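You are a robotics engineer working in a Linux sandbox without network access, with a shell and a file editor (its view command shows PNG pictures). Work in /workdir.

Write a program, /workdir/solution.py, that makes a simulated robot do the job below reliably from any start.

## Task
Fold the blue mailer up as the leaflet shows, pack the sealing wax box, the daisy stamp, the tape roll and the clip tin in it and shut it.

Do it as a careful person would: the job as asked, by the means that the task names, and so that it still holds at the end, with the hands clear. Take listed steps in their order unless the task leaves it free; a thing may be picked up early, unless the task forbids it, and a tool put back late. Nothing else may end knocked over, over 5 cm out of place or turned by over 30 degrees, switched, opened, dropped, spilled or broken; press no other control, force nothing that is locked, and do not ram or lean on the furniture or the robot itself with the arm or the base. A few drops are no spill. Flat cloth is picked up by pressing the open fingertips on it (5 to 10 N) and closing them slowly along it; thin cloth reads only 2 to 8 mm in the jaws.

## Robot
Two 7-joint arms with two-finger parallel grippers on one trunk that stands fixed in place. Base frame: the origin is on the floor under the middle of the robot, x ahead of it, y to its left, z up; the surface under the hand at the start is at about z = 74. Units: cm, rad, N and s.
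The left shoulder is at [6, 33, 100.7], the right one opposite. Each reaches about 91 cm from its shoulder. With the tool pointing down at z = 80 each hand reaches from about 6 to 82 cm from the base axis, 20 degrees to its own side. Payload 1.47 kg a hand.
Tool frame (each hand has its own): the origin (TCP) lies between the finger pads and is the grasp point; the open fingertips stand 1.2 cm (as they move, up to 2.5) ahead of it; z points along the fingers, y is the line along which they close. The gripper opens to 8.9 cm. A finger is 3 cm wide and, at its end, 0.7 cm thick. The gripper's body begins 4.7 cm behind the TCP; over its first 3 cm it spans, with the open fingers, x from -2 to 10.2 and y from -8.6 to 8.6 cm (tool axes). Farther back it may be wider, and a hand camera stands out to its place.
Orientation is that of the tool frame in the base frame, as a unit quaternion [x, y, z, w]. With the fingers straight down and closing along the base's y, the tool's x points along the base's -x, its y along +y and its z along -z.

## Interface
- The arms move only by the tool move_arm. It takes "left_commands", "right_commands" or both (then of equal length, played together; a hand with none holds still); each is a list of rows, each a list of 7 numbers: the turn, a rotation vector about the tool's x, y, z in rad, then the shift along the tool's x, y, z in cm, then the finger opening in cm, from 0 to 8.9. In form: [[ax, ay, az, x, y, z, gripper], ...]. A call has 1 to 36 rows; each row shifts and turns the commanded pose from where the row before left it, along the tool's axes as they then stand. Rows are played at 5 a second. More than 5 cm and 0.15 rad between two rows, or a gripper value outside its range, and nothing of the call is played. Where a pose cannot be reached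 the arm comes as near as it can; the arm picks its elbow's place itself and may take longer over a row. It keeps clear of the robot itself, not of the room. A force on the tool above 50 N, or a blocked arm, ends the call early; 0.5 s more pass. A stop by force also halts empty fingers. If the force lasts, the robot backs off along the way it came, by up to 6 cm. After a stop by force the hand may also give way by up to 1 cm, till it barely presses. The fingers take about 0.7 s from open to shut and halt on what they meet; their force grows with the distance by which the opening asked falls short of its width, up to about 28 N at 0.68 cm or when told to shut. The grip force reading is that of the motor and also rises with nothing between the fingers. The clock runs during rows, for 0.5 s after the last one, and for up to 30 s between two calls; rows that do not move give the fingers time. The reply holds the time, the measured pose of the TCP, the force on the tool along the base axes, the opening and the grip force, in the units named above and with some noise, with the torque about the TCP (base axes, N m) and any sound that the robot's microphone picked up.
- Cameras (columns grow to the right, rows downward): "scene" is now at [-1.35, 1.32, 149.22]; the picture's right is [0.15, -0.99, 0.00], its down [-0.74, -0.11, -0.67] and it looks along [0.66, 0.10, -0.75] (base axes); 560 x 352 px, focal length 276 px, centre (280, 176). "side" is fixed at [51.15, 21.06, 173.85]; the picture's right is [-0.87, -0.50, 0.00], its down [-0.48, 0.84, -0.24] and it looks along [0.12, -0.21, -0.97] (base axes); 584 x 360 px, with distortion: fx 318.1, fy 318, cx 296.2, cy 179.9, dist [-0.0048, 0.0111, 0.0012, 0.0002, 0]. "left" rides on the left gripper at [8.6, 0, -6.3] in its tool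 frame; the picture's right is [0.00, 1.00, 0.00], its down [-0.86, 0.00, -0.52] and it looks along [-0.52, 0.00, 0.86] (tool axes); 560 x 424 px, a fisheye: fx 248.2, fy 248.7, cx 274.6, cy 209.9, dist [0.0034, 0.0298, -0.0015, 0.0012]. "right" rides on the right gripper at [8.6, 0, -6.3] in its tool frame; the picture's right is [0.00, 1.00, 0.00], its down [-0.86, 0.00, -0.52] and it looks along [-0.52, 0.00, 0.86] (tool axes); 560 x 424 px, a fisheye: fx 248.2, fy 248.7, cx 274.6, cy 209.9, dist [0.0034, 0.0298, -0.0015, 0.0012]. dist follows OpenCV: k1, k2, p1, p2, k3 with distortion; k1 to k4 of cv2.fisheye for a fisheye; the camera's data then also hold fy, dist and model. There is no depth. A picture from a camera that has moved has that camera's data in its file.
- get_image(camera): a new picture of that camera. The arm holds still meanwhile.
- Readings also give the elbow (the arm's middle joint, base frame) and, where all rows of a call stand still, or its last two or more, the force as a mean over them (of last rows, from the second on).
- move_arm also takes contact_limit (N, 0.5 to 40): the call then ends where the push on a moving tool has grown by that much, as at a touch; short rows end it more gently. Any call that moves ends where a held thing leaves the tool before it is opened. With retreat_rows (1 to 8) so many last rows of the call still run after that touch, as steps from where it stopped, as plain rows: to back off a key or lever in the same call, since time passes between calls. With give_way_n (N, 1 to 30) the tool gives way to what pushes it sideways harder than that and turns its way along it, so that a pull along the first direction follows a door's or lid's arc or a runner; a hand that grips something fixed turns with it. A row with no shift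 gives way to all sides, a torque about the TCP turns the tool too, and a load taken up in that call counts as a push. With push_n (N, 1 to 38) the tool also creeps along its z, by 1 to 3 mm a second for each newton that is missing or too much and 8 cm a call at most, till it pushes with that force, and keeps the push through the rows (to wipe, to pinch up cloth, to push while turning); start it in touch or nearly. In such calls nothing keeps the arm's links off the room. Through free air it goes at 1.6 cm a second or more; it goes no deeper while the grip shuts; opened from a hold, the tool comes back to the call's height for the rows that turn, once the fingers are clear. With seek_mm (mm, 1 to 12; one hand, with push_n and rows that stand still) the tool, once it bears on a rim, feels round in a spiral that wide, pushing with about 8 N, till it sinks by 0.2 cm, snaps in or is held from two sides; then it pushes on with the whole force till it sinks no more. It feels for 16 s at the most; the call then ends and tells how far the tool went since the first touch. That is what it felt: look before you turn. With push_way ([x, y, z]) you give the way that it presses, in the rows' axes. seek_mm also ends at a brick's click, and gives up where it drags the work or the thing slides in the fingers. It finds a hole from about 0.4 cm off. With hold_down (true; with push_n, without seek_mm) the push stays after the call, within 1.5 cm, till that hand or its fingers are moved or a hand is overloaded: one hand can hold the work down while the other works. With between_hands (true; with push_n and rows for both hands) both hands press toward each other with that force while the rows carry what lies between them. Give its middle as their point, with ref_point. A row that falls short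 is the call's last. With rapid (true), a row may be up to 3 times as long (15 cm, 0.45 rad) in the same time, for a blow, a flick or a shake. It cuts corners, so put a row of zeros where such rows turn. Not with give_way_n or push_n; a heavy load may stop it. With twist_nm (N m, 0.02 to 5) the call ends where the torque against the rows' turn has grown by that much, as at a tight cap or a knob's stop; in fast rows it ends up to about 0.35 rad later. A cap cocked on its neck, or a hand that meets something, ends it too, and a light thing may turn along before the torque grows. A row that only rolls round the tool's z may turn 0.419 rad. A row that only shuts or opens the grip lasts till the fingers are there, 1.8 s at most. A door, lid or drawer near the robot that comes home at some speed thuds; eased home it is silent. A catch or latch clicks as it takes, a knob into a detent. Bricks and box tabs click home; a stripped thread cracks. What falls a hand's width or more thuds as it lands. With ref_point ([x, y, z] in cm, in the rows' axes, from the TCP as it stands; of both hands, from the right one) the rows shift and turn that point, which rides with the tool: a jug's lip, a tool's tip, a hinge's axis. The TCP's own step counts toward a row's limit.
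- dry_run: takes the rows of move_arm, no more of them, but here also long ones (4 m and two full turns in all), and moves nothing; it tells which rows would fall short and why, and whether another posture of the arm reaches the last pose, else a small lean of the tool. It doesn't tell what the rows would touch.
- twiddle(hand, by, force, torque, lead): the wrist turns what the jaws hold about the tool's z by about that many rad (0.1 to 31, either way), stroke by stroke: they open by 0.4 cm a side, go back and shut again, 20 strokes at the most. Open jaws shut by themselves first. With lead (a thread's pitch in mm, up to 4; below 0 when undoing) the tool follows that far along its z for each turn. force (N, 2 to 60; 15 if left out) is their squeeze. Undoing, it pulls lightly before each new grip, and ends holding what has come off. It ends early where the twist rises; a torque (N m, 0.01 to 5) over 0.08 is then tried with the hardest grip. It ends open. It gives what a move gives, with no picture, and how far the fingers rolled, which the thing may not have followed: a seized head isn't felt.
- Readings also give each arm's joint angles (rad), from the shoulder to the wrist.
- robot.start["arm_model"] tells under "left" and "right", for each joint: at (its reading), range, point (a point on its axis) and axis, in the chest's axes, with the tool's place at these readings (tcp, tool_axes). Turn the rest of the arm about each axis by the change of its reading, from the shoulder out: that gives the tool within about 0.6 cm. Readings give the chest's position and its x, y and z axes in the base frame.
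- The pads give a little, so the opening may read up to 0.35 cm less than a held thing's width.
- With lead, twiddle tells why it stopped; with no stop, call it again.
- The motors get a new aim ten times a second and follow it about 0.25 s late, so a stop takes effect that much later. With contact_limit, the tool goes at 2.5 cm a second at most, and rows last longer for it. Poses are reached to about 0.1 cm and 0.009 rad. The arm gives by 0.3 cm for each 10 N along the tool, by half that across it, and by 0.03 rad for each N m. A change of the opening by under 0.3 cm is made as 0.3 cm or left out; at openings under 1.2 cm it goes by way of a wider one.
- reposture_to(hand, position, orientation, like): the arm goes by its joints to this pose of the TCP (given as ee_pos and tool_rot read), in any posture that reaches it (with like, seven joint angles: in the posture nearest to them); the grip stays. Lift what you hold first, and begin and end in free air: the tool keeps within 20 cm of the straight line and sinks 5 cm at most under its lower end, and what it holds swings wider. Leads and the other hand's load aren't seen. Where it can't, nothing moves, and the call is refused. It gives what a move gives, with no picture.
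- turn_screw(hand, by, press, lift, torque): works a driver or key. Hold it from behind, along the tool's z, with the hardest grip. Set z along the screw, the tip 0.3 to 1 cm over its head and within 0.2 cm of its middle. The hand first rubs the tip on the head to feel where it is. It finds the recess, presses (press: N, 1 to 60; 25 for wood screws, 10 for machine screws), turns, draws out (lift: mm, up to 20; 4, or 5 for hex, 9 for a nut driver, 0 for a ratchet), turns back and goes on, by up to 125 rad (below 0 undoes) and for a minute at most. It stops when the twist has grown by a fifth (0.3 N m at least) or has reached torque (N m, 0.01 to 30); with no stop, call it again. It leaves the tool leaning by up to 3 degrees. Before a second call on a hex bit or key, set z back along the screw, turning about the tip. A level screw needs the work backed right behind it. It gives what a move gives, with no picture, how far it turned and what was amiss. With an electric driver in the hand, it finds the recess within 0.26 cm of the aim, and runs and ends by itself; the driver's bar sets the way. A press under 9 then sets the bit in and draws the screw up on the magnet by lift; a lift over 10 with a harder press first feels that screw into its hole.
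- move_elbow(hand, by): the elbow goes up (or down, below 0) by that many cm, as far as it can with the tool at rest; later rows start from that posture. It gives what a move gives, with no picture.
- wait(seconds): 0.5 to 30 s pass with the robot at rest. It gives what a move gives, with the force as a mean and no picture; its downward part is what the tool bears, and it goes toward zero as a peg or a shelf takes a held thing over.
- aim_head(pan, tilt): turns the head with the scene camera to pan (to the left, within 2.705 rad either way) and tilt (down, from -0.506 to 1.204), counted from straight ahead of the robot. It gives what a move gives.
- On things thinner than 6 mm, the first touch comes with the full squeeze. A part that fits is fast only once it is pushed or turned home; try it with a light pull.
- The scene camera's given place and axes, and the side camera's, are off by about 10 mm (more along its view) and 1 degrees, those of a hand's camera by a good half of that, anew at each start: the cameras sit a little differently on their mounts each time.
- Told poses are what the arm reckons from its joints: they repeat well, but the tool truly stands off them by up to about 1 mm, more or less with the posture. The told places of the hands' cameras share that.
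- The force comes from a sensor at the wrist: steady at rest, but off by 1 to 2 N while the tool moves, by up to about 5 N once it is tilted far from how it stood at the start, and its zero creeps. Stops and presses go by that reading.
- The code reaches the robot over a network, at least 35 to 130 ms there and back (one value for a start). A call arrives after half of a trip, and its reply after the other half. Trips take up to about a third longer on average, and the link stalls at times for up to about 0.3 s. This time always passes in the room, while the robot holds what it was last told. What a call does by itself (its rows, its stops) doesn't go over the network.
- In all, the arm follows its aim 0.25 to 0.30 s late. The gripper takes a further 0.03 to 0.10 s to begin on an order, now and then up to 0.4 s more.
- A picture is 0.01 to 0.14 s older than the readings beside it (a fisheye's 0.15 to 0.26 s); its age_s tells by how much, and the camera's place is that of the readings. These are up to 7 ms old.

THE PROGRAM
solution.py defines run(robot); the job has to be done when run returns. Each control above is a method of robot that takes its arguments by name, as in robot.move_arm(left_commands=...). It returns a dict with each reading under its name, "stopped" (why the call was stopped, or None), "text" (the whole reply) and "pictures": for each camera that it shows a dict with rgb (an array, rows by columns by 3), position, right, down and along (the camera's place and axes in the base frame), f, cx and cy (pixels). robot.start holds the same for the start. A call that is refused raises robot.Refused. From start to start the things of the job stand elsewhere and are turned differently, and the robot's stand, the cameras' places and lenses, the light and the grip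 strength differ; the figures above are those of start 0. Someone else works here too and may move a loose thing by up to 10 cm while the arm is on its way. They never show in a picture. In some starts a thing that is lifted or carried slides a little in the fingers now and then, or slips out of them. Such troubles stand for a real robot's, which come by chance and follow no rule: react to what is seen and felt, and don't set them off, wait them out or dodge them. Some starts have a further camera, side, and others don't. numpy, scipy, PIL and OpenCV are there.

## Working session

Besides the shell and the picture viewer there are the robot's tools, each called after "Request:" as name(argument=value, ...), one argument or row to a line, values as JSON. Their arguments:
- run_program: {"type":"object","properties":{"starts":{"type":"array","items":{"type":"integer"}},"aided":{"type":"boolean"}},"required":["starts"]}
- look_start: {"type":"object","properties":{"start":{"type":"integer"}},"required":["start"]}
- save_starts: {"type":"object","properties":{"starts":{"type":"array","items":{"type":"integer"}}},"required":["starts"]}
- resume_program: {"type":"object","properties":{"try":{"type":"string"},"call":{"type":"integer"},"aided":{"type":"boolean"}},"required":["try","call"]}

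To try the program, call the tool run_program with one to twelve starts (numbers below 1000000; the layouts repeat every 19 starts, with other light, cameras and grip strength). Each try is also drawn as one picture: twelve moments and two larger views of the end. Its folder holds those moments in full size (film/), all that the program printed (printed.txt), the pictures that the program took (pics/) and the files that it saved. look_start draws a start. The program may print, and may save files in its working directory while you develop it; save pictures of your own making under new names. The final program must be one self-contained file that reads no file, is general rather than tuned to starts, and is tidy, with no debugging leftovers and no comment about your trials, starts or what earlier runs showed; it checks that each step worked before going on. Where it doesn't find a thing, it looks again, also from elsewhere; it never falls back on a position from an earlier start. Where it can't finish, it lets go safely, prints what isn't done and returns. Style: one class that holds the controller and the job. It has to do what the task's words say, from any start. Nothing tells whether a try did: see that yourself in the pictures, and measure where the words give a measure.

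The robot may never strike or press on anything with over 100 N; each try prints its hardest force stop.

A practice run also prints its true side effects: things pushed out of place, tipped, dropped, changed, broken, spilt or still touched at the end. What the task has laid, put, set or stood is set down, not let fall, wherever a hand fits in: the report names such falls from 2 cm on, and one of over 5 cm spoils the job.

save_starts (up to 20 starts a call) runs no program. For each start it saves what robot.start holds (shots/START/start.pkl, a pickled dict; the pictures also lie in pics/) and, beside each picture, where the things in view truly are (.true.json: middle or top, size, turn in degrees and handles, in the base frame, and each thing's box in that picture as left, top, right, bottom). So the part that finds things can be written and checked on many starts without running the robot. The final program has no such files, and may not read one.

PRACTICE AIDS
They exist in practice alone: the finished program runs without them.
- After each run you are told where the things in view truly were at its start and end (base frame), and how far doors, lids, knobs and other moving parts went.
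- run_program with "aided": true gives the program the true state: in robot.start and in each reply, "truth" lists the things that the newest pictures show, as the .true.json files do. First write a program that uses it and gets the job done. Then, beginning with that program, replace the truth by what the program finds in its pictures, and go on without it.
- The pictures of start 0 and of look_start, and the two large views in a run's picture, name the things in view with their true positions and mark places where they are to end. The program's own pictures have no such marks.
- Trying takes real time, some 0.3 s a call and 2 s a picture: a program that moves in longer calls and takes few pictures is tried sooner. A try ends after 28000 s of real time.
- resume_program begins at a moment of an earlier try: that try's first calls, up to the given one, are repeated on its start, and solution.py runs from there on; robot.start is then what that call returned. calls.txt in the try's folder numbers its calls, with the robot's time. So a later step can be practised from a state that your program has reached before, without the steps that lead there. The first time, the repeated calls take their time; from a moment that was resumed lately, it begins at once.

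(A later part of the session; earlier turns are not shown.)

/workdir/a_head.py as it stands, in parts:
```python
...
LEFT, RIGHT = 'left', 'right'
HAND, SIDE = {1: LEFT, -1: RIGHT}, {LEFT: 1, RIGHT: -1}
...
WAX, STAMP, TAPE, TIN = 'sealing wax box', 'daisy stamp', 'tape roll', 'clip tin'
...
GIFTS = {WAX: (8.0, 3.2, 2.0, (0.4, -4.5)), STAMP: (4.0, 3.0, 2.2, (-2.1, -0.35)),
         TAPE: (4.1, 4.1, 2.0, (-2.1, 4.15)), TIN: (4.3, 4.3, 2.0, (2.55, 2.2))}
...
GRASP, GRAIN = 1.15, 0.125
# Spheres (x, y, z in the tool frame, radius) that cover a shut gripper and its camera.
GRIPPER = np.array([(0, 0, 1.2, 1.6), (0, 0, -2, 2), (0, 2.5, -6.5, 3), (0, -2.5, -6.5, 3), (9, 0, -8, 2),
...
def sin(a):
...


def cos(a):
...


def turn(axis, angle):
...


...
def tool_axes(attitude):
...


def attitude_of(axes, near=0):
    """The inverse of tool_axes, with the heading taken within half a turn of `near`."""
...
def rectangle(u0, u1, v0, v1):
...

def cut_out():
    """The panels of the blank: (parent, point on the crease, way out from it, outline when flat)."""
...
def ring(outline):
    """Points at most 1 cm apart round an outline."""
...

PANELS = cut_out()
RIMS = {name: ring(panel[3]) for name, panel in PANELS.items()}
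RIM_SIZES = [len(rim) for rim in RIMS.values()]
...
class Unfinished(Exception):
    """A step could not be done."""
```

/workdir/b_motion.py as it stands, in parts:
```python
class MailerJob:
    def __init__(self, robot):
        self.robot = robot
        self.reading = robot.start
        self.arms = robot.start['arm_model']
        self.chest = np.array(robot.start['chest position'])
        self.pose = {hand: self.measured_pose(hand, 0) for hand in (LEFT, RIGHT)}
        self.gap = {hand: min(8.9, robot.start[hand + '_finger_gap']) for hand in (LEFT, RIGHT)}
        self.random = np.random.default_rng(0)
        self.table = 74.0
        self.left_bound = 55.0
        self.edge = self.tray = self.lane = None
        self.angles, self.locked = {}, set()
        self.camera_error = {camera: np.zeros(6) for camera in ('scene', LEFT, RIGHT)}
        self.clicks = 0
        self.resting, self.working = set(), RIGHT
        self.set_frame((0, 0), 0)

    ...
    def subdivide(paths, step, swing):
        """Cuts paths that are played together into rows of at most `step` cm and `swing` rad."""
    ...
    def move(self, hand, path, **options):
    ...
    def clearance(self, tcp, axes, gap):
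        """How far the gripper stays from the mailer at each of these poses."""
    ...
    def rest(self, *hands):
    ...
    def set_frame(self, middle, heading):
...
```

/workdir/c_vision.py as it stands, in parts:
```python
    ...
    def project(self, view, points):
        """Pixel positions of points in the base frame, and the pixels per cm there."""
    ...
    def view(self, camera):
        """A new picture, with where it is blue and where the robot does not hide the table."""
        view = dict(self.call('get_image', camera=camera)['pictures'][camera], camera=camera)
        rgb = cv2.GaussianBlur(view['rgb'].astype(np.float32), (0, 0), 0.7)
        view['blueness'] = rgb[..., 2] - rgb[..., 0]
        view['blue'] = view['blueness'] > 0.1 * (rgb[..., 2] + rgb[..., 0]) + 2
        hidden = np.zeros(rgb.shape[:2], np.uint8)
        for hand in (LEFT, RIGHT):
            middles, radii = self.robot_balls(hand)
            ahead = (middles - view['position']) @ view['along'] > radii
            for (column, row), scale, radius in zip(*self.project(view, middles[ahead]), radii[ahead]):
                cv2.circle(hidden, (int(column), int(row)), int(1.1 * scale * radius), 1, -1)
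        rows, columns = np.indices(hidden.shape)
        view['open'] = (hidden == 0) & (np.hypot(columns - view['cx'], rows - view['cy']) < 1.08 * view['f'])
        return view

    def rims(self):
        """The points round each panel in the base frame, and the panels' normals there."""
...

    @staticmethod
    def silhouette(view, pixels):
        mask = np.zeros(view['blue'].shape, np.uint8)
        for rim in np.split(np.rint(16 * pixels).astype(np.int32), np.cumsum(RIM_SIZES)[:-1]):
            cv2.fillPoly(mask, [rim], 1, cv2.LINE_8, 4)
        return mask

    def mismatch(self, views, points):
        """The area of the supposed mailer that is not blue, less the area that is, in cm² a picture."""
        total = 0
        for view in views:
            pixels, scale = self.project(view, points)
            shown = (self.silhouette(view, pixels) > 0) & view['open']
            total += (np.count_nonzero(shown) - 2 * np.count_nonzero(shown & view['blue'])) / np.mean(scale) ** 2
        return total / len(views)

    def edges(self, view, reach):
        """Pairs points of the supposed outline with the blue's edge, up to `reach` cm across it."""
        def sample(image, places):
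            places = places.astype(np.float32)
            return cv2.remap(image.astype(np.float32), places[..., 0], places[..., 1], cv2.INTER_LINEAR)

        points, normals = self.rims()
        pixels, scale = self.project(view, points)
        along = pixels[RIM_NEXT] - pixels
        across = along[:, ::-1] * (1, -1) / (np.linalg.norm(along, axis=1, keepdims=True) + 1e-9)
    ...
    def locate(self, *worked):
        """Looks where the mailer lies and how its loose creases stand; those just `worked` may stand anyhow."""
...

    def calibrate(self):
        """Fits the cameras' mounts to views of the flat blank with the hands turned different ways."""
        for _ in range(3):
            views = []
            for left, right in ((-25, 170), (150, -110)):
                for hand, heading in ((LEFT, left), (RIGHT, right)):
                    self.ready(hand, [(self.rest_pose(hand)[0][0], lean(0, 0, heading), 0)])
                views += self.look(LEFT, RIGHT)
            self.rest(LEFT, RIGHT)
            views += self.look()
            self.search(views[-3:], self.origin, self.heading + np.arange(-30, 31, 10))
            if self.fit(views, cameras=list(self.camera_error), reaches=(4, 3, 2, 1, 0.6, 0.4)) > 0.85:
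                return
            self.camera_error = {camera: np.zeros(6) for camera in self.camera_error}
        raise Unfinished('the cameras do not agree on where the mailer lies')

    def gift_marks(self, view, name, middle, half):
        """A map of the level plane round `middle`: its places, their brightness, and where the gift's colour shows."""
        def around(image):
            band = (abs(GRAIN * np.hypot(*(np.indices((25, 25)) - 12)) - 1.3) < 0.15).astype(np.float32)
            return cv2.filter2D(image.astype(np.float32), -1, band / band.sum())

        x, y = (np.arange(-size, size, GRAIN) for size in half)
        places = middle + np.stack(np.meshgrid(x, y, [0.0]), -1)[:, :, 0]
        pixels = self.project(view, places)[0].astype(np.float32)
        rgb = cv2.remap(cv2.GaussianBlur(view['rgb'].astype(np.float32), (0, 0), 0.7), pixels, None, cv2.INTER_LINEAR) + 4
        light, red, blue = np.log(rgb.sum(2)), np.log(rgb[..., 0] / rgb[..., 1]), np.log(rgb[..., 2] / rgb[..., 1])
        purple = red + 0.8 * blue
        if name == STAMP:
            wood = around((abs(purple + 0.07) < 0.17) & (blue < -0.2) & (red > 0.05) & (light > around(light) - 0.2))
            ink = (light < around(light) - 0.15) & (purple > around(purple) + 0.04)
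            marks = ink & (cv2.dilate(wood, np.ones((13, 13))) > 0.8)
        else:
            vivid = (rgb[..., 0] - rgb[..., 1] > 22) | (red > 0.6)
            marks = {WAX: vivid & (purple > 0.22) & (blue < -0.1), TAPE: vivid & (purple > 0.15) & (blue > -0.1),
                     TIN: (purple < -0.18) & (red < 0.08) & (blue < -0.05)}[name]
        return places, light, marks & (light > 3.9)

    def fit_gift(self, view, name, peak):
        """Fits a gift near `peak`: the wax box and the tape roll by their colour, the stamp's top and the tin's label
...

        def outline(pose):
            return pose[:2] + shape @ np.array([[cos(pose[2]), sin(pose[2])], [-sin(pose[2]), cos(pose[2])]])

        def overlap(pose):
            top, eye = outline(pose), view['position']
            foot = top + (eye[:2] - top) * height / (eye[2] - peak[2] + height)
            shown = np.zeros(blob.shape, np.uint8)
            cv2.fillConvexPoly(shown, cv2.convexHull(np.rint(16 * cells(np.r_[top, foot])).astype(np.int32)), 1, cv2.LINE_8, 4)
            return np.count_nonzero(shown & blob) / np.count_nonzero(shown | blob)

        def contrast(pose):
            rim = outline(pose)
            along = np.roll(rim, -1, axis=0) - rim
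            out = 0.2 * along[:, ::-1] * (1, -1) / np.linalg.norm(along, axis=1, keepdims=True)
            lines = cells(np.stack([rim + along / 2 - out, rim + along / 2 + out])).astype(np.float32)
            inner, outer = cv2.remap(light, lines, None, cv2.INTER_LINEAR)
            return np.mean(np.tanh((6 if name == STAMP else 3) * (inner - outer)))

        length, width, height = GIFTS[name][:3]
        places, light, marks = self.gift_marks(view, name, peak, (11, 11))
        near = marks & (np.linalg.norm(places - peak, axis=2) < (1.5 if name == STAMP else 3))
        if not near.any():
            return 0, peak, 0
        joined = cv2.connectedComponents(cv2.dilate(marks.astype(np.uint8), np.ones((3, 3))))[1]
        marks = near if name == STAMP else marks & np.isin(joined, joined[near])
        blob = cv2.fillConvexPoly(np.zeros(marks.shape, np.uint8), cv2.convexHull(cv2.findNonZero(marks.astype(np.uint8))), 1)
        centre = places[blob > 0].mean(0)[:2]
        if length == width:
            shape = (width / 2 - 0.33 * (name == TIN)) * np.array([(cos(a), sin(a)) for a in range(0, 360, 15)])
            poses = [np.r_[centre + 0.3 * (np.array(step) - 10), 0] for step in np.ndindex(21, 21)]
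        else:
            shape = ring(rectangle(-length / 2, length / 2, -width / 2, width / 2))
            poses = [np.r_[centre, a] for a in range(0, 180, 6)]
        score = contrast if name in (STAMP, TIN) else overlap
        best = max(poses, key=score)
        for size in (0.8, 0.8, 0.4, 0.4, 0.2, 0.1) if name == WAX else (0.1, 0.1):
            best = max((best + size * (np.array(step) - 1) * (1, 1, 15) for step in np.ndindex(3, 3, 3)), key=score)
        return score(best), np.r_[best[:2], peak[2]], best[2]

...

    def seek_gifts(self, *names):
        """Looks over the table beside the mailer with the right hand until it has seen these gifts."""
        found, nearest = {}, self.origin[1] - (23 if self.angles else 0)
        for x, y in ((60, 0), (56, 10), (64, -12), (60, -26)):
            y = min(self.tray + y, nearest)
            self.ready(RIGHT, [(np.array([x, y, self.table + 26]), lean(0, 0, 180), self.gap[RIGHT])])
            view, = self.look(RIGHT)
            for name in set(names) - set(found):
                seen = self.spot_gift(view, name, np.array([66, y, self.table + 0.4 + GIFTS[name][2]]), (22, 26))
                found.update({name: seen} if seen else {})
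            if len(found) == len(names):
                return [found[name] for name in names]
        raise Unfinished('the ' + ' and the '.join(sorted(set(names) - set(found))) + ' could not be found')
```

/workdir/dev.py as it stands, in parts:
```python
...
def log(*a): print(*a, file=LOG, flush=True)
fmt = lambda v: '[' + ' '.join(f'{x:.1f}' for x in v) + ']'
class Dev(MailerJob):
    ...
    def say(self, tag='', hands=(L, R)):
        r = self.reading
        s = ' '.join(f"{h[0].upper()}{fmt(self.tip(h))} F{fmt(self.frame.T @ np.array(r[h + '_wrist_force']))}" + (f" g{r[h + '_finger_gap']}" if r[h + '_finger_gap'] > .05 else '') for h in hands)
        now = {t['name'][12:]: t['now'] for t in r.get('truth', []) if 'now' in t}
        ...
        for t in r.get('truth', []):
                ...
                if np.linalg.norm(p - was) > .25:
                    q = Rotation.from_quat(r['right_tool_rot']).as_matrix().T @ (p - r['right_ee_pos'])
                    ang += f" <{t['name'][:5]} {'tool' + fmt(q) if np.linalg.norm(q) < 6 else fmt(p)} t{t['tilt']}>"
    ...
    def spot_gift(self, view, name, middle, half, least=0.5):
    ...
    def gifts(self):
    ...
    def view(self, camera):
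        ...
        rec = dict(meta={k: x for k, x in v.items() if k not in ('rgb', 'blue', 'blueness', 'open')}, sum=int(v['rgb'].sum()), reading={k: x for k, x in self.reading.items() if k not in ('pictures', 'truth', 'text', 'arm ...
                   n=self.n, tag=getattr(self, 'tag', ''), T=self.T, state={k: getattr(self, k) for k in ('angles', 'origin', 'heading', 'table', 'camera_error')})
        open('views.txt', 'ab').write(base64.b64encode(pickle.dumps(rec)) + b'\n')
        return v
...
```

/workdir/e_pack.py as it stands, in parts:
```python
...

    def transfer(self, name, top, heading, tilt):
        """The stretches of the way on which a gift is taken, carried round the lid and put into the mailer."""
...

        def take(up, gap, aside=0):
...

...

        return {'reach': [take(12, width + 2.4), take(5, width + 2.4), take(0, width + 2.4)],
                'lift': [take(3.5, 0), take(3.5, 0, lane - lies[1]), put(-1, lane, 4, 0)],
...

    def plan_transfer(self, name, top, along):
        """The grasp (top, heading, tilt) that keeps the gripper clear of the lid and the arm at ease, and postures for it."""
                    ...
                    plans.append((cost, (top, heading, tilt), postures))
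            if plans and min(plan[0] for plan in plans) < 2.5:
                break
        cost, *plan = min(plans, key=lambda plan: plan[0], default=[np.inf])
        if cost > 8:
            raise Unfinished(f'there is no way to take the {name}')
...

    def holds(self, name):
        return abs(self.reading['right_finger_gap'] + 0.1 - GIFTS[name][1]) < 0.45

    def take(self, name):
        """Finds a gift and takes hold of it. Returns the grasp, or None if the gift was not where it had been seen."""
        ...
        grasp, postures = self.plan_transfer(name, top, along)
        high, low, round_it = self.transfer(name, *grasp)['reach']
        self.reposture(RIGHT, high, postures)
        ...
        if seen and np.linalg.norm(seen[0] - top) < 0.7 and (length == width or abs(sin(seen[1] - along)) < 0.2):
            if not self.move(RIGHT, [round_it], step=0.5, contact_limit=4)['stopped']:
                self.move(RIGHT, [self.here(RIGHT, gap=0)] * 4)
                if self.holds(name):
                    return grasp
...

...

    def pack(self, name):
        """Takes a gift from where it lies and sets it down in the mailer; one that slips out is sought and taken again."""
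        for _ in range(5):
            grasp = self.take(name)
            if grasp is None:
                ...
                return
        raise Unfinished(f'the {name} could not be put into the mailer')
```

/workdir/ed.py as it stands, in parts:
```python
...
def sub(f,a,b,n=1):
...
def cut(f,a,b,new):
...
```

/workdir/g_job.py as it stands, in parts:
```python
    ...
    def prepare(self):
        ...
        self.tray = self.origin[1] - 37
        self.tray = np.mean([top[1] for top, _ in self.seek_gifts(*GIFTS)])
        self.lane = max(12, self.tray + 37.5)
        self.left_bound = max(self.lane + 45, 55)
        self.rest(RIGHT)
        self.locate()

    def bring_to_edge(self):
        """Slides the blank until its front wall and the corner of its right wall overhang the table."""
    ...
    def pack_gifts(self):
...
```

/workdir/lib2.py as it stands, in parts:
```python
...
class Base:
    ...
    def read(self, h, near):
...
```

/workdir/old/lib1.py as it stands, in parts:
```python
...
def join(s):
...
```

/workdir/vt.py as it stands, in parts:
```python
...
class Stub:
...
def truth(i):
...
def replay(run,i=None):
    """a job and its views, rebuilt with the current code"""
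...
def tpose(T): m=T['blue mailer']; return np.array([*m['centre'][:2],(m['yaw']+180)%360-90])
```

View /workdir/tmp/a.png

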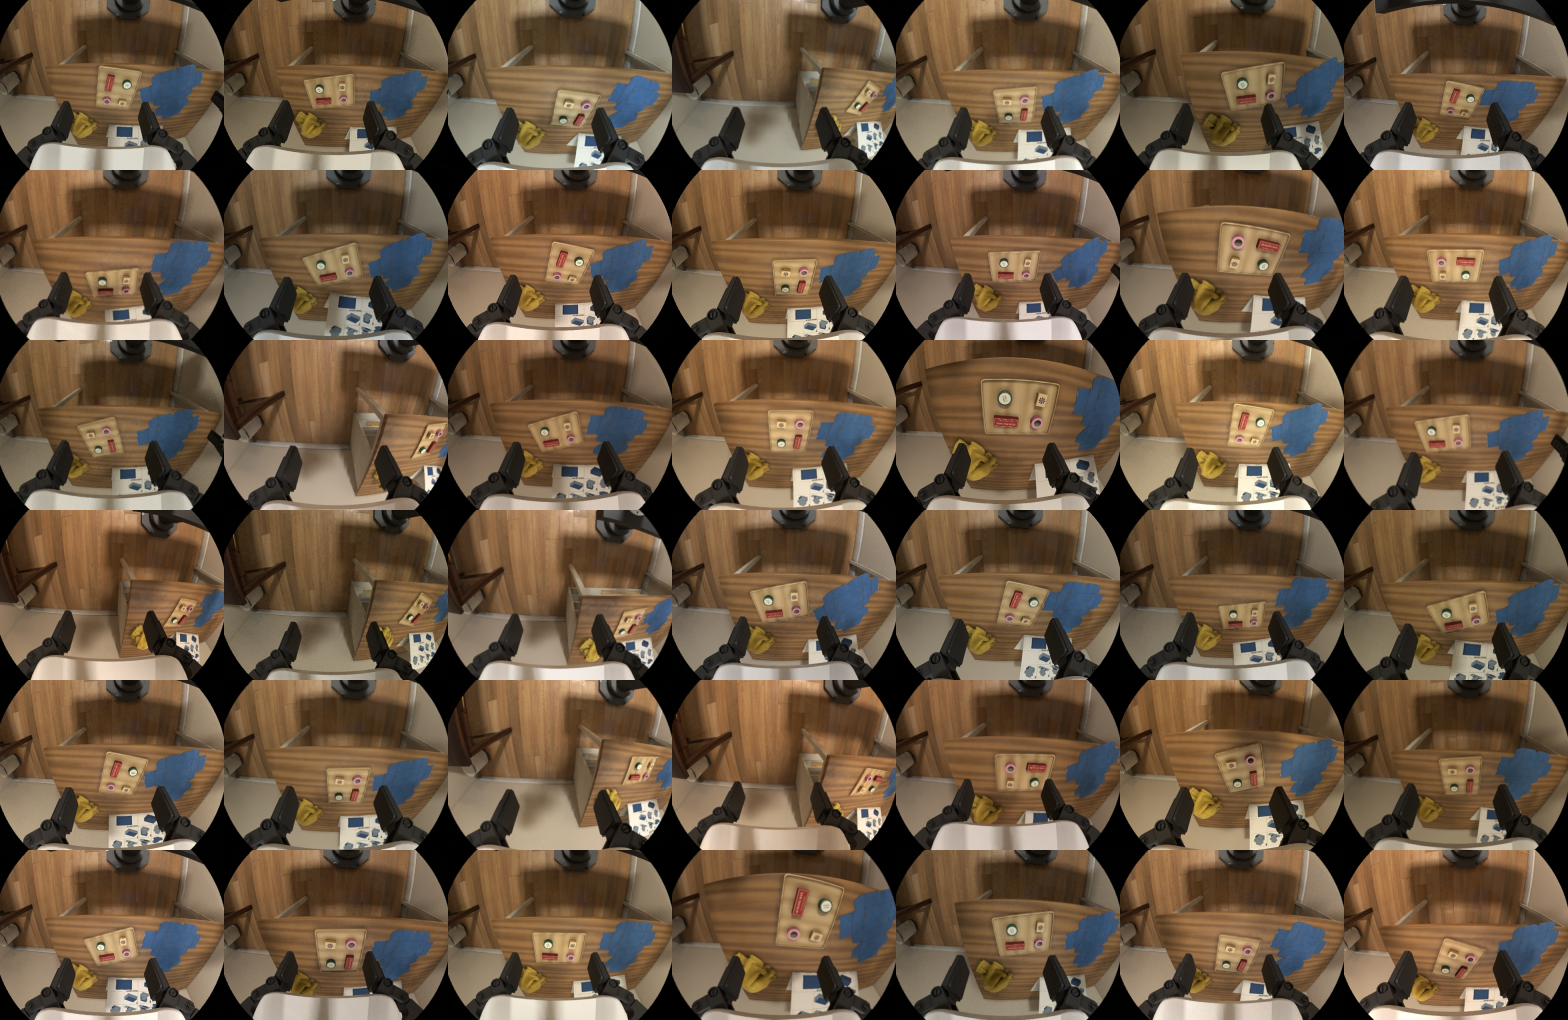

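```bash
cd /workdir && cat > tmp/c1.py <<'E'
exec(open('/workdir/vt.py').read())
rows=[]
for i in [*range(19),116,*range(1000,1079)]:
    r=Stub(i); b=MailerJob(r); T=truth(i)
    v=b.view('right'); p=tpose(T); b.set_frame(p[:2],p[2])
    rgb=cv2.GaussianBlur(v['rgb'].astype(np.float32),(0,0),0.7)+4
    m=cv2.erode(b.silhouette(v,b.project(v,b.rims()[0])[0]),np.ones((7,7)))>0
    m&=v['open']&v['blue']
    if m.sum()<200: continue
    ch=lambda c:(np.log(c.sum()),np.log(c[0]/c[1]),np.log(c[2]/c[1]))
    blank=ch(np.median(rgb[m],0))
    t=T[STAMP]; c=np.r_[t['centre'][:2],76.6]
    pts=c+np.array([(1.4*cos(a),1.4*sin(a),0) for a in range(0,360,20)])
    px=b.project(v,pts)[0].astype(int)
    if px.min()<0 or px[:,0].max()>=560 or not v['open'][px[:,1],px[:,0]].all(): continue
    s=rgb[px[:,1],px[:,0]]; s=s[s.sum(1)>=np.median(s.sum(1))]
    st=ch(np.median(s,0))
    w=ch(np.median(rgb[412:422,240:310].reshape(-1,3),0))
    rows.append((i,*blank,*st,*w))
R=np.array(rows); np.save('tmp/c1.npy',R)
print(len(R)); print(R.mean(0)); print(R.std(0)); print(R.min(0)); print(R.max(0))
for ref,name in ((1,'blank'),(7,'white')):
    for k in range(3):
        a=np.polyfit(R[:,ref+k],R[:,4+k],1); res=R[:,4+k]-np.polyval(a,R[:,ref+k])
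        print(name,k,a,'res',res.std().round(3),abs(res).max().round(3),'diff',(R[:,4+k]-R[:,ref+k]).std().round(3))
print(R[R[:,0]==116])
E
python3 tmp/c1.py
```

```text
88
[828.53   5.56  -0.32   0.27   6.23   0.16  -0.32   6.17   0.08  -0.13]
[413.22   0.11   0.03   0.02   0.11   0.03   0.03   0.22   0.05   0.06]
[ 0.    5.29 -0.44  0.21  5.97  0.05 -0.4   5.6  -0.03 -0.26]
[1078.      5.83   -0.26    0.34    6.45    0.23   -0.25    6.65    0.21   -0.02]
blank 0 [0.68 2.43] res 0.08 0.267 diff 0.087
blank 1 [0.81 0.42] res 0.016 0.066 diff 0.018
blank 2 [ 0.95 -0.58] res 0.022 0.059 diff 0.023
white 0 [0.1  5.59] res 0.106 0.264 diff 0.22
white 1 [0.38 0.13] res 0.027 0.082 diff 0.039
white 2 [ 0.2 -0.3] res 0.03 0.07 diff 0.055
[[116.     5.66  -0.44   0.34   6.29   0.05  -0.26   5.93   0.    -0.08]]
```

```bash
cd /workdir && cat dev.py ed.py mk final; cat > tmp/c2.py <<'E'
exec(open('/workdir/vt.py').read())
for n in range(100,112):
    b,R=replay(f'062_start{n}'); T=truth(n%19)
    out=[]
    for x in R:
        v=x['view']
        if v['camera']!='right': continue
        tcp=np.array(x['reading']['right_ee_pos']); b.camera_error=x['state']['camera_error']
        gap=x['reading']['right_finger_gap']
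        for name in GIFTS:
            t=np.r_[T[name]['centre'][:2],b.table+0.4+GIFTS[name][2]]
            close=np.linalg.norm(tcp[:2]-t[:2])<1.5 and tcp[2]<85 and abs(gap-GIFTS[name][1]-2.4)<0.3
            if close:
                r=b.spot_gift(v,name,t,(4,4)); 
                b.camera_error=prev['state']['camera_error']
                r0=b.spot_gift(prev['view'],name,t,(4,4))
                h=attitude_of(Rotation.from_quat(x['reading']['right_tool_rot']).as_matrix(),180)[2]
                A=turn('z',h)
                print(n,name[:8],'heading',round(h),'far',r0 and ((r0[0]-t)@A)[:2],'close',r and ((r[0]-t)@A)[:2])
        prev=x
E
python3 tmp/c2.py
```

```text
import sys, pickle, time, base64
np.set_printoptions(precision=2, suppress=True, linewidth=200)
L, R = LEFT, RIGHT
LOG = open('log.txt', 'w')
def log(*a): print(*a, file=LOG, flush=True)
fmt = lambda v: '[' + ' '.join(f'{x:.1f}' for x in v) + ']'
class Dev(MailerJob):
    def __init__(self, robot):
        self.n = 0; self.T = {}; self.old = {}
        self.resumed = 'arm_model' not in robot.start or robot.start['clock'] > 1
        if 'arm_model' not in robot.start: robot.start['arm_model'] = ARM_MODEL
        super().__init__(robot); self.keep(robot.start)
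    def keep(self, r):
        for t in r.get('truth', []) or []: self.T[t['name']] = t
    def who(self):
        f = sys._getframe(2)
        while f.f_code.co_name in ('move', 'move_both', 'reposture', 'ready', 'rest', 'call', 'pic'): f = f.f_back
        return f.f_code.co_name
    def tip(self, h):
        M = Rotation.from_quat(self.reading[h + '_tool_rot']).as_matrix()
        p = np.array(self.reading[h + '_ee_pos']) + M[:, 2] * fingertip(self.reading[h + '_finger_gap'])
        return self.frame.T @ (p - self.origin)
    def call(self, name, **kw):
        try: r = super().call(name, **kw)
        except self.robot.Refused as e:
            log('REFUSED', name, str(e)[:200]); raise
        self.n += 1; self.keep(r)
        if name == 'reposture_to':
            h = kw['hand']; d = np.abs(np.array(r[h + '_joint angles']) - kw['like']).max()
            if sys._getframe(2).f_code.co_name != 'rest': log(f"#{self.n} {self.who()} ready {h[0]} {fmt(kw['like'])} off {d:.1f} cost {fmt(self.plan_note)}", r['stopped'] or '')
            elif d > .3 or r['stopped']: log(f'#{self.n} rest {h} off {d:.1f}', r['stopped'])
        if name == 'move_arm' or (name == 'wait' and kw['seconds'] > 1):
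            self.say(self.who() if name == 'move_arm' else 'wait', [h for h in (L, R) if h + '_commands' in kw])
            extra = [l for l in r['text'].split('\n') if not l.startswith(('clock', 'left_', 'right_', 'chest', 'head pan', 'hardest', 'stops so', 'truth')) and 'joints allow' not in l]
            if extra: log('   !!', ' / '.join(extra)[:260], [fmt(r[h + '_joint angles']) for h in (L, R) if 'short' in r['text']])
        return r
    def say(self, tag='', hands=(L, R)):
        r = self.reading
        s = ' '.join(f"{h[0].upper()}{fmt(self.tip(h))} F{fmt(self.frame.T @ np.array(r[h + '_wrist_force']))}" + (f" g{r[h + '_finger_gap']}" if r[h + '_finger_gap'] > .05 else '') for h in hands)
        now = {t['name'][12:]: t['now'] for t in r.get('truth', []) if 'now' in t}
        ch = {k: v for k, v in now.items() if abs(v - self.old.get(k, 0)) > 1.4}; self.old.update(ch)
        ang = ', '.join(f"{k} {v:.0f}" for k, v in ch.items()).replace('left ', 'L').replace('right ', 'R').replace(' wall', '')
        m = [t for t in r.get('truth', []) if t['name'] == 'blue mailer']
        ms = f"{fmt(self.frame.T @ (np.array(m[0]['centre']) - self.origin))} y{(m[0]['yaw'] + 90 - self.heading + 180) % 360 - 180:.0f} t{m[0]['tilt']}" if m else ''
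        for t in r.get('truth', []):
            if t['name'] in GIFTS:
                p = np.array(t['centre']); was = self.old.get(t['name'], p); self.old[t['name']] = p
                if np.linalg.norm(p - was) > .25:
                    q = Rotation.from_quat(r['right_tool_rot']).as_matrix().T @ (p - r['right_ee_pos'])
                    ang += f" <{t['name'][:5]} {'tool' + fmt(q) if np.linalg.norm(q) < 6 else fmt(p)} t{t['tilt']}>"
        log(f"#{self.n} {tag}: {s} | {ms} {ang}")
    def pic(self, *cams):
        for c in cams: r = self.call('get_image', camera=c)
        return r
    def spot_gift(self, view, name, middle, half, least=0.5):
        t = self.T.get(name)
        if 'fake' in vars(self.robot): return [middle, 0] if half == (4, 2) else [self.origin, 0] if half == (8, 10) else [np.r_[t['centre'][:2], middle[2]], t['yaw']]
        self.scores = []; r = super().spot_gift(view, name, middle, half, least)
        log(f'#{self.n} spot', name[:5], half, 'NONE' if r is None else f"err {fmt(r[0] - (*t['centre'][:2], t['foot_top_z'][1]))} {(r[1] - t['yaw'] + 90) % 180 - 90:.0f} from middle {fmt(r[0] - middle)}" if t else f'at {fmt(r[0])} {r[1]:.0f} from middle {fmt(r[0] - middle)}', np.array(self.scores), t and (t['centre'], t['yaw'], t['tilt']))
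        return r
    def holds(self, name): return 'fake' in vars(self.robot) or super().holds(name)
    def fit_gift(self, *a):
        r = super().fit_gift(*a); self.scores.append(r[0]); return r
    def fit(self, *a, **k):
        if 'fake' in vars(self.robot): p = self.true_pose(); self.set_frame(p, p[2]); return 1
        s = super().fit(*a, **k); self.shares.append(s); return s
    def search(self, *a):
        if 'fake' not in vars(self.robot): super().search(*a)
    def scan(self, *a):
        if 'fake' not in vars(self.robot): super().scan(*a)
    def gifts(self):
        self.pic('scene')
        log('gifts', [(n[:5], fmt(self.frame.T @ (self.T[n]['centre'] - self.origin)), round(self.T[n]['yaw'] - self.heading), self.T[n]['tilt']) for n in GIFTS])
    def pivots(self):
        self.pic('side')
        for n, t in self.T.items():
            if 'pivot' in t: log(n, self.frame.T @ (t['pivot'] - self.origin), self.frame.T @ (t['centre'] - self.origin), t['now'], t['shut_open'], [self.frame.T @ (h - self.origin) for h in t.get('handles', [])])
    def view(self, camera):
        v = super().view(camera)
        if 'fake' in vars(self.robot): return v
        rec = dict(meta={k: x for k, x in v.items() if k not in ('rgb', 'blue', 'blueness', 'open')}, sum=int(v['rgb'].sum()), reading={k: x for k, x in self.reading.items() if k not in ('pictures', 'truth', 'text', 'arm_model')},
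                   n=self.n, tag=getattr(self, 'tag', ''), T=self.T, state={k: getattr(self, k) for k in ('angles', 'origin', 'heading', 'table', 'camera_error')})
        open('views.txt', 'ab').write(base64.b64encode(pickle.dumps(rec)) + b'\n')
        return v
    def true_pose(self):
        m = self.T['blue mailer']; return np.array([*m['centre'][:2], (m['yaw'] + 180) % 360 - 90])
    def true_angles(self):
        names = {'front wall': 'front', 'back wall': 'back', 'tuck flap': 'tuck'}
        return {names.get(n[12:], n[12:].replace('outer ', '')): t['now'] for n, t in self.T.items() if 'now' in t}
    def locate(self, *worked):
        self.tag = 'locate ' + ' '.join(worked); self.shares = []
        try: super().locate(*worked)
        finally:
            self.tag = ''
            if 'blue mailer' in self.T:
                ta = self.true_angles(); e = np.r_[self.origin[:2], self.heading] - self.true_pose()
                off = ' '.join(f"{n.replace('right ', 'R').replace('left ', 'L')}:{a:.0f}/{ta[n]:.0f}" for n, a in self.angles.items() if n in ta and (n in worked or (n not in self.locked and abs(a - ta[n]) > (15 if 'ear' in n or 'wing' in n else 3))))
                log(f'#{self.n} locate', fmt(np.r_[self.origin[:2], self.heading]), 'err', fmt(e), np.array(self.shares), off, f"t={self.reading['clock']:.0f}")
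            else: log(f'#{self.n} locate', fmt(np.r_[self.origin[:2], self.heading]), np.array(self.shares), {n: round(self.angles[n]) for n in worked}, f"t={self.reading['clock']:.0f}")
    def pack_gifts(self):
        super().pack_gifts()
        if self.T: self.gifts()
    def let_go(self):
        import traceback; log('STOP', traceback.format_exc()[-500:].replace('\n', ' | ')); self.say('STOP'); self.pic('scene', 'left', 'right'); super().let_go()
    def steps(self):
        def wrap(step):
            def go():
                name = step.__name__
                if 'fake' not in vars(self.robot): open(f'state_{name}.txt', 'wb').write(base64.b64encode(pickle.dumps((name, {k: v for k, v in vars(self).items() if k not in SKIP}))))
                log(f'== {name} after call {self.n}'); step()
                if name == 'prepare': log('table', self.table, 'edge', self.edge, 'lane', self.lane)
            return go
        S = super().steps(); names = [s.__name__ for _, s in S]
        return [(n, wrap(s)) for n, s in S[names.index(self.first) if self.first else 0:names.index(LAST) + 1]]

SKIP = ('robot', 'reading', 'arms', 'resumed', 'first')
def run(robot):
    b = Dev(robot); b.first = None; b.shares = []
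    assert b.resumed == bool(STATE)
    if b.resumed:
        b.first, state = pickle.loads(base64.b64decode(STATE)); vars(b).update(state); b.keep(robot.start)
    b.run()
    if b.T: log('END', {k: v for k, v in b.true_angles().items() if k in ('lid', 'tuck') or 'wing' in k}, b.reading['clock'])
import os; os.chdir('/workdir')
def sub(f,a,b,n=1):
    s=open(f).read(); assert s.count(a)==n,(f,a,s.count(a)); open(f,'w').write(s.replace(a,b))
def cut(f,a,b,new):
    s=open(f).read(); i=s.index(a); j=s.index(b,i+1) if b else len(s); open(f,'w').write(s[:i]+new+s[j:])
#!/bin/bash
# ./mk            fresh build;  ./mk RUN STAGE   build that resumes at this stage of that run
cd /workdir; cat a_head.py b_motion.py c_vision.py d_steps.py e_pack.py f_shut.py g_job.py dev.py armmodel.py exp.py > solution.py
if [ -n "$2" ]; then d=$(ls -d runs/$1*); [ -f $d/state_$2.txt ] || { echo NO STATE; echo "raise SystemExit" > solution.py; exit 1; }; echo "STATE = '$(cat $d/state_$2.txt)'" >> solution.py; echo $d $(grep "^== $2 " $d/log.txt); else echo "STATE = None" >> solution.py; fi
python3 -m py_compile solution.py
#!/bin/bash
cd /workdir; cat a_head.py b_motion.py c_vision.py d_steps.py e_pack.py f_shut.py g_job.py z_main.py | grep -v '#dev$' > solution.py; python3 -m py_compile solution.py
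100 sealing  heading 258 far [-0.03  0.06] close [ 0.06 -0.08]
100 daisy st heading 166 far [ 0.11 -0.04] close [ 0.09 -0.11]
100 tape rol heading 180 far [-0.13 -0.08] close [ 0.   -0.12]
100 clip tin heading 180 far [ 0.14 -0.08] close None
101 sealing  heading 267 far [ 0.02 -0.02] close [ 0.2  -0.15]
101 daisy st heading 174 far [ 0.17 -0.03] close [ 0.29 -0.11]
101 tape rol heading 135 far [-0.03 -0.1 ] close [ 0.01 -0.1 ]
101 clip tin heading 180 far [ 0.09 -0.04] close None
102 sealing  heading 192 far [ 0.02 -0.  ] close [ 0.17 -0.08]
102 daisy st heading 97 far [0.05 0.12] close [0.2  0.01]
102 tape rol heading 135 far [-0.01 -0.01] close [ 0.   -0.09]
102 clip tin heading 180 far [0.1 0. ] close [0.06 0.01]
103 sealing  heading 181 far [ 0.25 -0.14] close [ 0.06 -0.2 ]
103 daisy st heading 89 far [0.16 0.19] close [0.11 0.03]
103 tape rol heading 180 far [ 0.01 -0.19] close [-0.02 -0.15]
103 clip tin heading 180 far [ 0.09 -0.14] close [-0.01 -0.2 ]
104 sealing  heading 102 far [0.2  0.11] close [ 0.24 -0.11]
104 daisy st heading 189 far [ 0.03 -0.19] close [ 0.29 -0.22]
104 tape rol heading 180 far [-0.06 -0.03] close [ 0.04 -0.13]
104 clip tin heading 180 far [ 0.02 -0.18] close [ 0.07 -0.19]
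105 sealing  heading 177 far [ 0.04 -0.16] close [ 0.11 -0.12]
105 daisy st heading 82 far [0.02 0.15] close [ 0.15 -0.  ]
105 tape rol heading 180 far [-0.03  0.02] close [-0.03 -0.04]
105 clip tin heading 180 far [-0.03  0.08] close [-0.02  0.04]
106 sealing  heading 86 far [-0.09  0.42] close [ 0.01 -0.04]
106 daisy st heading 173 far [0.25 0.11] close [0.2  0.12]
106 tape rol heading 180 far [0.11 0.1 ] close [0.11 0.14]
106 clip tin heading 180 far [ 0.32 -0.05] close [0.31 0.01]
107 sealing  heading 168 far [ 0.05 -0.09] close [ 0.16 -0.04]
107 daisy st heading 75 far [-0.02  0.18] close [ 0.2  -0.06]
107 tape rol heading 180 far [-0.07 -0.05] close [-0.05 -0.07]
107 clip tin heading 180 far [-0.01  0.03] close [ 0.09 -0.06]
108 sealing  heading 91 far [-0.07 -0.06] close [ 0.15 -0.07]
108 daisy st heading 182 far [-0.06  0.06] close [ 0.17 -0.  ]
108 tape rol heading 180 far [-0.08  0.05] close [-0.12 -0.01]
108 clip tin heading 180 far [-0.13  0.05] close [-0.02  0.03]
109 sealing  heading 168 far [-0.12 -0.03] close [-0.11 -0.13]
109 daisy st heading 74 far [0.01 0.1 ] close [ 0.19 -0.04]
109 tape rol heading 180 far [-0.02 -0.03] close [-0.02 -0.06]
109 clip tin heading 180 far [ 0.08 -0.06] close [ 0.1  -0.15]
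110 sealing  heading 159 far [-0.04  0.04] close [ 0.38 -0.11]
110 daisy st heading 63 far [0.11 0.02] close [ 0.09 -0.07]
110 tape rol heading 180 far [-0.08 -0.01] close [ 0.   -0.07]
110 clip tin heading 180 far [ 0.07 -0.05] close [ 0.06 -0.09]
111 sealing  heading 181 far [0.23 0.05] close [ 0.13 -0.13]
111 daisy st heading 89 far [0.04 0.25] close [0.18 0.14]
111 tape rol heading 180 far [ 0.08 -0.12] close [ 0.07 -0.09]
111 clip tin heading 180 far [ 0.09 -0.01] close [ 0.07 -0.06]
```

```bash
cd /workdir && cat > tmp/e1.py <<'E'
from ed import *
sub('a_head.py',"""# Spheres (x, y""","""# The blank's colour under neutral light, by which the cameras' tints are taken out.
BLUE = np.array([58, 82, 108])
# Spheres (x, y""")
sub('a_head.py',"""PANELS = cut_out()
""","""def gift_shape(name, inset=0):
    \"\"\"Points round a gift's top, about its middle.\"\"\"
    half, side = np.array(GIFTS[name][:2]) / 2 - inset
    if half == side:
        return half * np.array([(cos(a), sin(a)) for a in range(0, 360, 15)])
    return ring(rectangle(-half, half, -side, side))


def laid(shape, middle, heading):
    return middle[:2] + shape @ np.array([[cos(heading), sin(heading)], [-sin(heading), cos(heading)]])


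PANELS = cut_out()
""")
sub('b_motion.py',"""        self.clicks = 0
""","""        self.gains = {camera: np.ones(3, np.float32) for camera in self.camera_error}
        self.clicks = 0
""")
sub('c_vision.py',"""        rgb = cv2.GaussianBlur(view['rgb'].astype(np.float32), (0, 0), 0.7)
        view['blueness']""","""        rgb = view['colour'] = cv2.GaussianBlur(view['rgb'] * self.gains[camera], (0, 0), 0.7)
        view['blueness']""")
sub('c_vision.py',"""    def calibrate(self):
        \"\"\"Fits the cameras' mounts to""","""    def balance(self, views):
        \"\"\"Sets each camera's colour gains so that the flat blank in these views shows its own blue.\"\"\"
        shown = {camera: [] for camera in self.gains}
        for view in views:
            blank = cv2.erode(self.silhouette(view, self.project(view, self.rims()[0])[0]), np.ones((7, 7))) > 0
            shown[view['camera']].extend(view['rgb'][blank & view['blue'] & view['open']])
        for camera, pixels in shown.items():
            if len(pixels) > 200:
                gains = BLUE / np.median(pixels, axis=0)
                self.gains[camera][:] = gains / gains[1]

    def calibrate(self):
        \"\"\"Fits the cameras' mounts and tints to""")
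sub('c_vision.py',"""reaches=(4, 3, 2, 1, 0.6, 0.4)) > 0.85:
                return
""","""reaches=(4, 3, 2, 1, 0.6, 0.4)) > 0.85:
                self.balance(views)
                return
""")
sub('c_vision.py',"cv2.remap(cv2.GaussianBlur(view['rgb'].astype(np.float32), (0, 0), 0.7), pixels, None","cv2.remap(view['colour'], pixels, None")
sub('c_vision.py',"""        def outline(pose):
            return pose[:2] + shape @ np.array([[cos(pose[2]), sin(pose[2])], [-sin(pose[2]), cos(pose[2])]])

""","")
sub('c_vision.py',"top, eye = outline(pose), view","top, eye = laid(shape, pose, pose[2]), view")
sub('c_vision.py',"rim = outline(pose)","rim = laid(shape, pose, pose[2])")
cut('c_vision.py',"        centre = places[blob > 0]","        score = contrast","""        centre, shape = places[blob > 0].mean(0)[:2], gift_shape(name, 0.33 * (name == TIN))
        if length == width:
            poses = [np.r_[centre + 0.3 * (np.array(step) - 10), 0] for step in np.ndindex(21, 21)]
        else:
            poses = [np.r_[centre, a] for a in range(0, 180, 6)]
""")
sub('c_vision.py','''    def seek_gifts(self, *names):
        """Looks over the table beside the mailer with the right hand until it has seen these gifts."""''','''    def seek_gifts(self, names, needed):
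        """Looks for these gifts beside the mailer with the right hand, until it has seen those that are `needed`."""''')
sub('c_vision.py',"""            if len(found) == len(names):
                return [found[name] for name in names]
""","""            if set(needed) <= set(found):
                return found
""")
sub('c_vision.py',"sorted(set(names) - set(found))) + ' could","sorted(set(needed) - set(found))) + ' could")
sub('g_job.py',"self.seek_gifts(*GIFTS)])","self.seek_gifts(GIFTS, GIFTS).values()])")
cut('g_job.py',"    def pack_gifts(self):","        self.rest(RIGHT)\n        self.locate()\n\n    def fold_lid_wings",'''    def pack_gifts(self):
        """Packs the gifts in turn; one that will not be taken is tried again after the others, which may be in its way."""
        waiting = list(GIFTS)
        for name in 3 * waiting:
            if name in waiting and self.pack(name, waiting):
                waiting.remove(name)
        if waiting:
            raise Unfinished('the ' + ' and the '.join(waiting) + ' could not be put into the mailer')
''')
sub('e_pack.py',"def transfer(self, name, top, heading, tilt):","def transfer(self, name, top, heading, tilt, opening):")
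sub('e_pack.py',"[take(12, width + 2.4), take(5, width + 2.4), take(0, width + 2.4)]","[take(12, opening), take(5, opening), take(0, opening)]")
cut('e_pack.py',"    def plan_transfer(","            if plans and min(",'''    @staticmethod
    def finger_play(name, found, heading):
        """How far each finger may stand off a gift's side without coming down on another of the gifts `found`."""
        others = np.reshape([point for other in set(found) - {name} for point in laid(gift_shape(other), *found[other])], (-1, 2))
        along, across = laid(others - found[name][0][:2], np.zeros(2), -heading).T
        room = np.array([np.min(s * across, where=(abs(along) < 2.2) & (s * across > 0), initial=9) for s in HAND])
        return np.clip((room - GIFTS[name][1] / 2 - 0.8) / 2, 0.2, 1.0)

    def plan_transfer(self, name, found):
        """The grasp (top, heading, tilt, opening) that keeps the gripper clear of the lid and the other gifts and the arm
        at ease, and postures for it."""
        (top, along), (length, width) = found[name], GIFTS[name][:2]
        plans = []
        for tilt in (12, 24) if length == width else (12, 3, 24, -10):
            for heading in np.arange(90, 226, 45) if length == width else along % 180 + np.array([-180, 0, 180]):
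                play = self.finger_play(name, found, heading)
                grasp = top + turn('z', heading)[:, 1] * (play[0] - play[1]) / 2, heading, tilt, width + play.sum()
                way = self.transfer(name, *grasp)
                places, attitudes, gaps = zip(*self.subdivide([way['reach'] + way['lift']], 2, 0.2)[0])
                clear = self.clearance(np.array(places), np.array([tool_axes(a) for a in attitudes]), gaps[0]).min()
                if clear > 0.5:
                    postures, cost = self.postures(RIGHT, sum(way.values(), []))
                    cost += max(0, 2.5 - clear) + abs(tilt - 12) / 24 + abs(heading - 180) / 360 + 4 * (1 - play.min()) ** 2
                    plans.append((cost, grasp, postures))
''')
sub('e_pack.py',"if cost > 8:","if cost > 10:")
cut('e_pack.py',"    def take(self, name):","        high, low, round_it",'''    def take(self, name, waiting):
        """Finds a gift among those `waiting` and takes hold of it. Returns the grasp, or None if it was not to be had there."""
        length, width = GIFTS[name][:2]
        found = self.seek_gifts(waiting, [name])
        (top, along), (grasp, postures) = found[name], self.plan_transfer(name, found)
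''')
sub('e_pack.py',"""            if not self.move(RIGHT, [round_it], step=0.5, contact_limit=4)['stopped']:
""","""            self.move(RIGHT, [round_it], step=0.5, contact_limit=4)
            if self.pose[RIGHT][0][2] < round_it[0][2] + 0.35:
""")
sub('e_pack.py','''    def pack(self, name):
        """Takes a gift from where it lies and sets it down in the mailer; one that slips out is sought and taken again."""
        for _ in range(5):
            grasp = self.take(name)''','''    def pack(self, name, waiting):
        """Takes a gift from where it lies and sets it down in the mailer; one that slips out is sought and taken again.

        Returns whether it is in."""
        for _ in range(3):
            grasp = self.take(name, waiting)''')
sub('e_pack.py',"""                return
        raise Unfinished(f'the {name} could not be put into the mailer')
""","""                return True
        return False
""")
sub('dev.py',"('rgb', 'blue', 'blueness', 'open')","('rgb', 'colour', 'blue', 'blueness', 'open')")
sub('dev.py',"""    def holds(self""","""    def plan_transfer(self, name, found):
        r = super().plan_transfer(name, found); log('plan', name[:5], fmt(r[0][0] - found[name][0]), np.array(r[0][1:])); return r
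    def balance(self, views):
        if 'fake' not in vars(self.robot): super().balance(views); log('gains', self.gains)
    def holds(self""")
E
PYTHONPATH=. python3 tmp/e1.py && ./final && awk 'length>130{print FILENAME": "FNR}' solution.py
cat > tmp/c3.py <<'E'
exec(open('/workdir/vt.py').read())
# tint from the start picture, then look for all gifts
bad=0;n=0;S={k:[] for k in GIFTS}
for i in [116,*range(19),*range(1000,1079)]:
    r=Stub(i); b=MailerJob(r); T=truth(i)
    v=b.view('right'); p=tpose(T); b.set_frame(p[:2],p[2])
    b.balance([v]); v=b.view('right')
    tcp=np.array(r.start['right_ee_pos'])
    if tcp[2]>104 or abs(tcp[1]-T[STAMP]['centre'][1])>22: continue
    for name in GIFTS:
        t=np.r_[T[name]['centre'][:2],74.4+GIFTS[name][2]]
        px=b.project(v,t+np.array([(2.5*cos(a),2.5*sin(a),0) for a in range(0,360,45)]))[0].astype(int)
        if not v['open'][px[:,1],px[:,0]].all(): continue
        s=b.spot_gift(v,name,np.r_[66,t[1],t[2]],(22,26)); n+=1
        if not s or np.linalg.norm(s[0]-t)>1.8: bad+=1; print(i,name,s and s[0]-t,b.gains['right'],tcp)
        else: S[name].append(b.fit_gift(v,name,s[0])[0])
print(n,bad,{k:(len(x),np.min(x).round(2),np.median(x).round(2)) for k,x in S.items()})
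E
time python3 tmp/c3.py
```

```text
16 sealing wax box [1.25 1.3  0.  ] [0.99 1.   1.03] [ 41.26 -21.1  103.19]
182 1 {'sealing wax box': (43, np.float64(0.77), np.float64(0.87)), 'daisy stamp': (49, np.float32(0.66), np.float32(0.81)), 'tape roll': (41, np.float64(0.72), np.float64(0.9)), 'clip tin': (48, np.float32(0.78), np.float32(0.92))}
real	0m24.166s
user	0m22.999s
sys	0m1.669s
```

```bash
cd /workdir && cat exp.py; ./mk && S='[(47.8,25)]' timeout 550 python3 dry.py 2>&1 | tail -20; grep -a "^plan" log.txt
```

```text
LAST = 'shut'
cost: miss room ease wall inner low other | in out
The mailer is folded, packed and shut.
(47.8, 25) #62 fold_back ready l [0.8 0.2 -0.5 2.1 0.1 0.6 -1.5] off 0.0 cost [0.0 0.8 1.0 0.0 0.0 0.0 0.0 0.3 0.6]
(47.8, 25) #122 ready_for_side ready r [0.1 0.6 1.1 2.1 -1.4 1.1 2.1] off 0.0 cost [0.0 0.9 0.6 0.0 0.0 0.0 0.0 0.4 0.2]
(47.8, 25) #163 ready_for_side ready l [-1.4 0.5 1.1 2.3 0.7 0.7 -1.1] off 0.0 cost [0.1 0.0 0.9 0.0 0.0 0.0 0.3 0.4 0.3]
(47.8, 25) #188 take ready r [0.1 0.5 0.2 1.6 -0.1 1.3 0.0] off 0.0 cost [0.0 1.5 0.0 0.0 0.0 0.0 0.0 0.1 0.4]
(47.8, 25) #232 take ready r [-0.3 0.5 0.9 1.9 -0.7 0.9 -2.2] off 0.0 cost [0.0 1.4 0.0 0.0 0.0 0.0 0.0 0.1 0.4]
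(47.8, 25) #254 take ready r [-0.0 0.6 0.6 1.6 -0.5 0.9 -2.4] off 0.0 cost [0.0 1.3 0.0 0.0 0.0 0.0 0.0 0.2 0.6]grep: log.txt: No such file or directory
```

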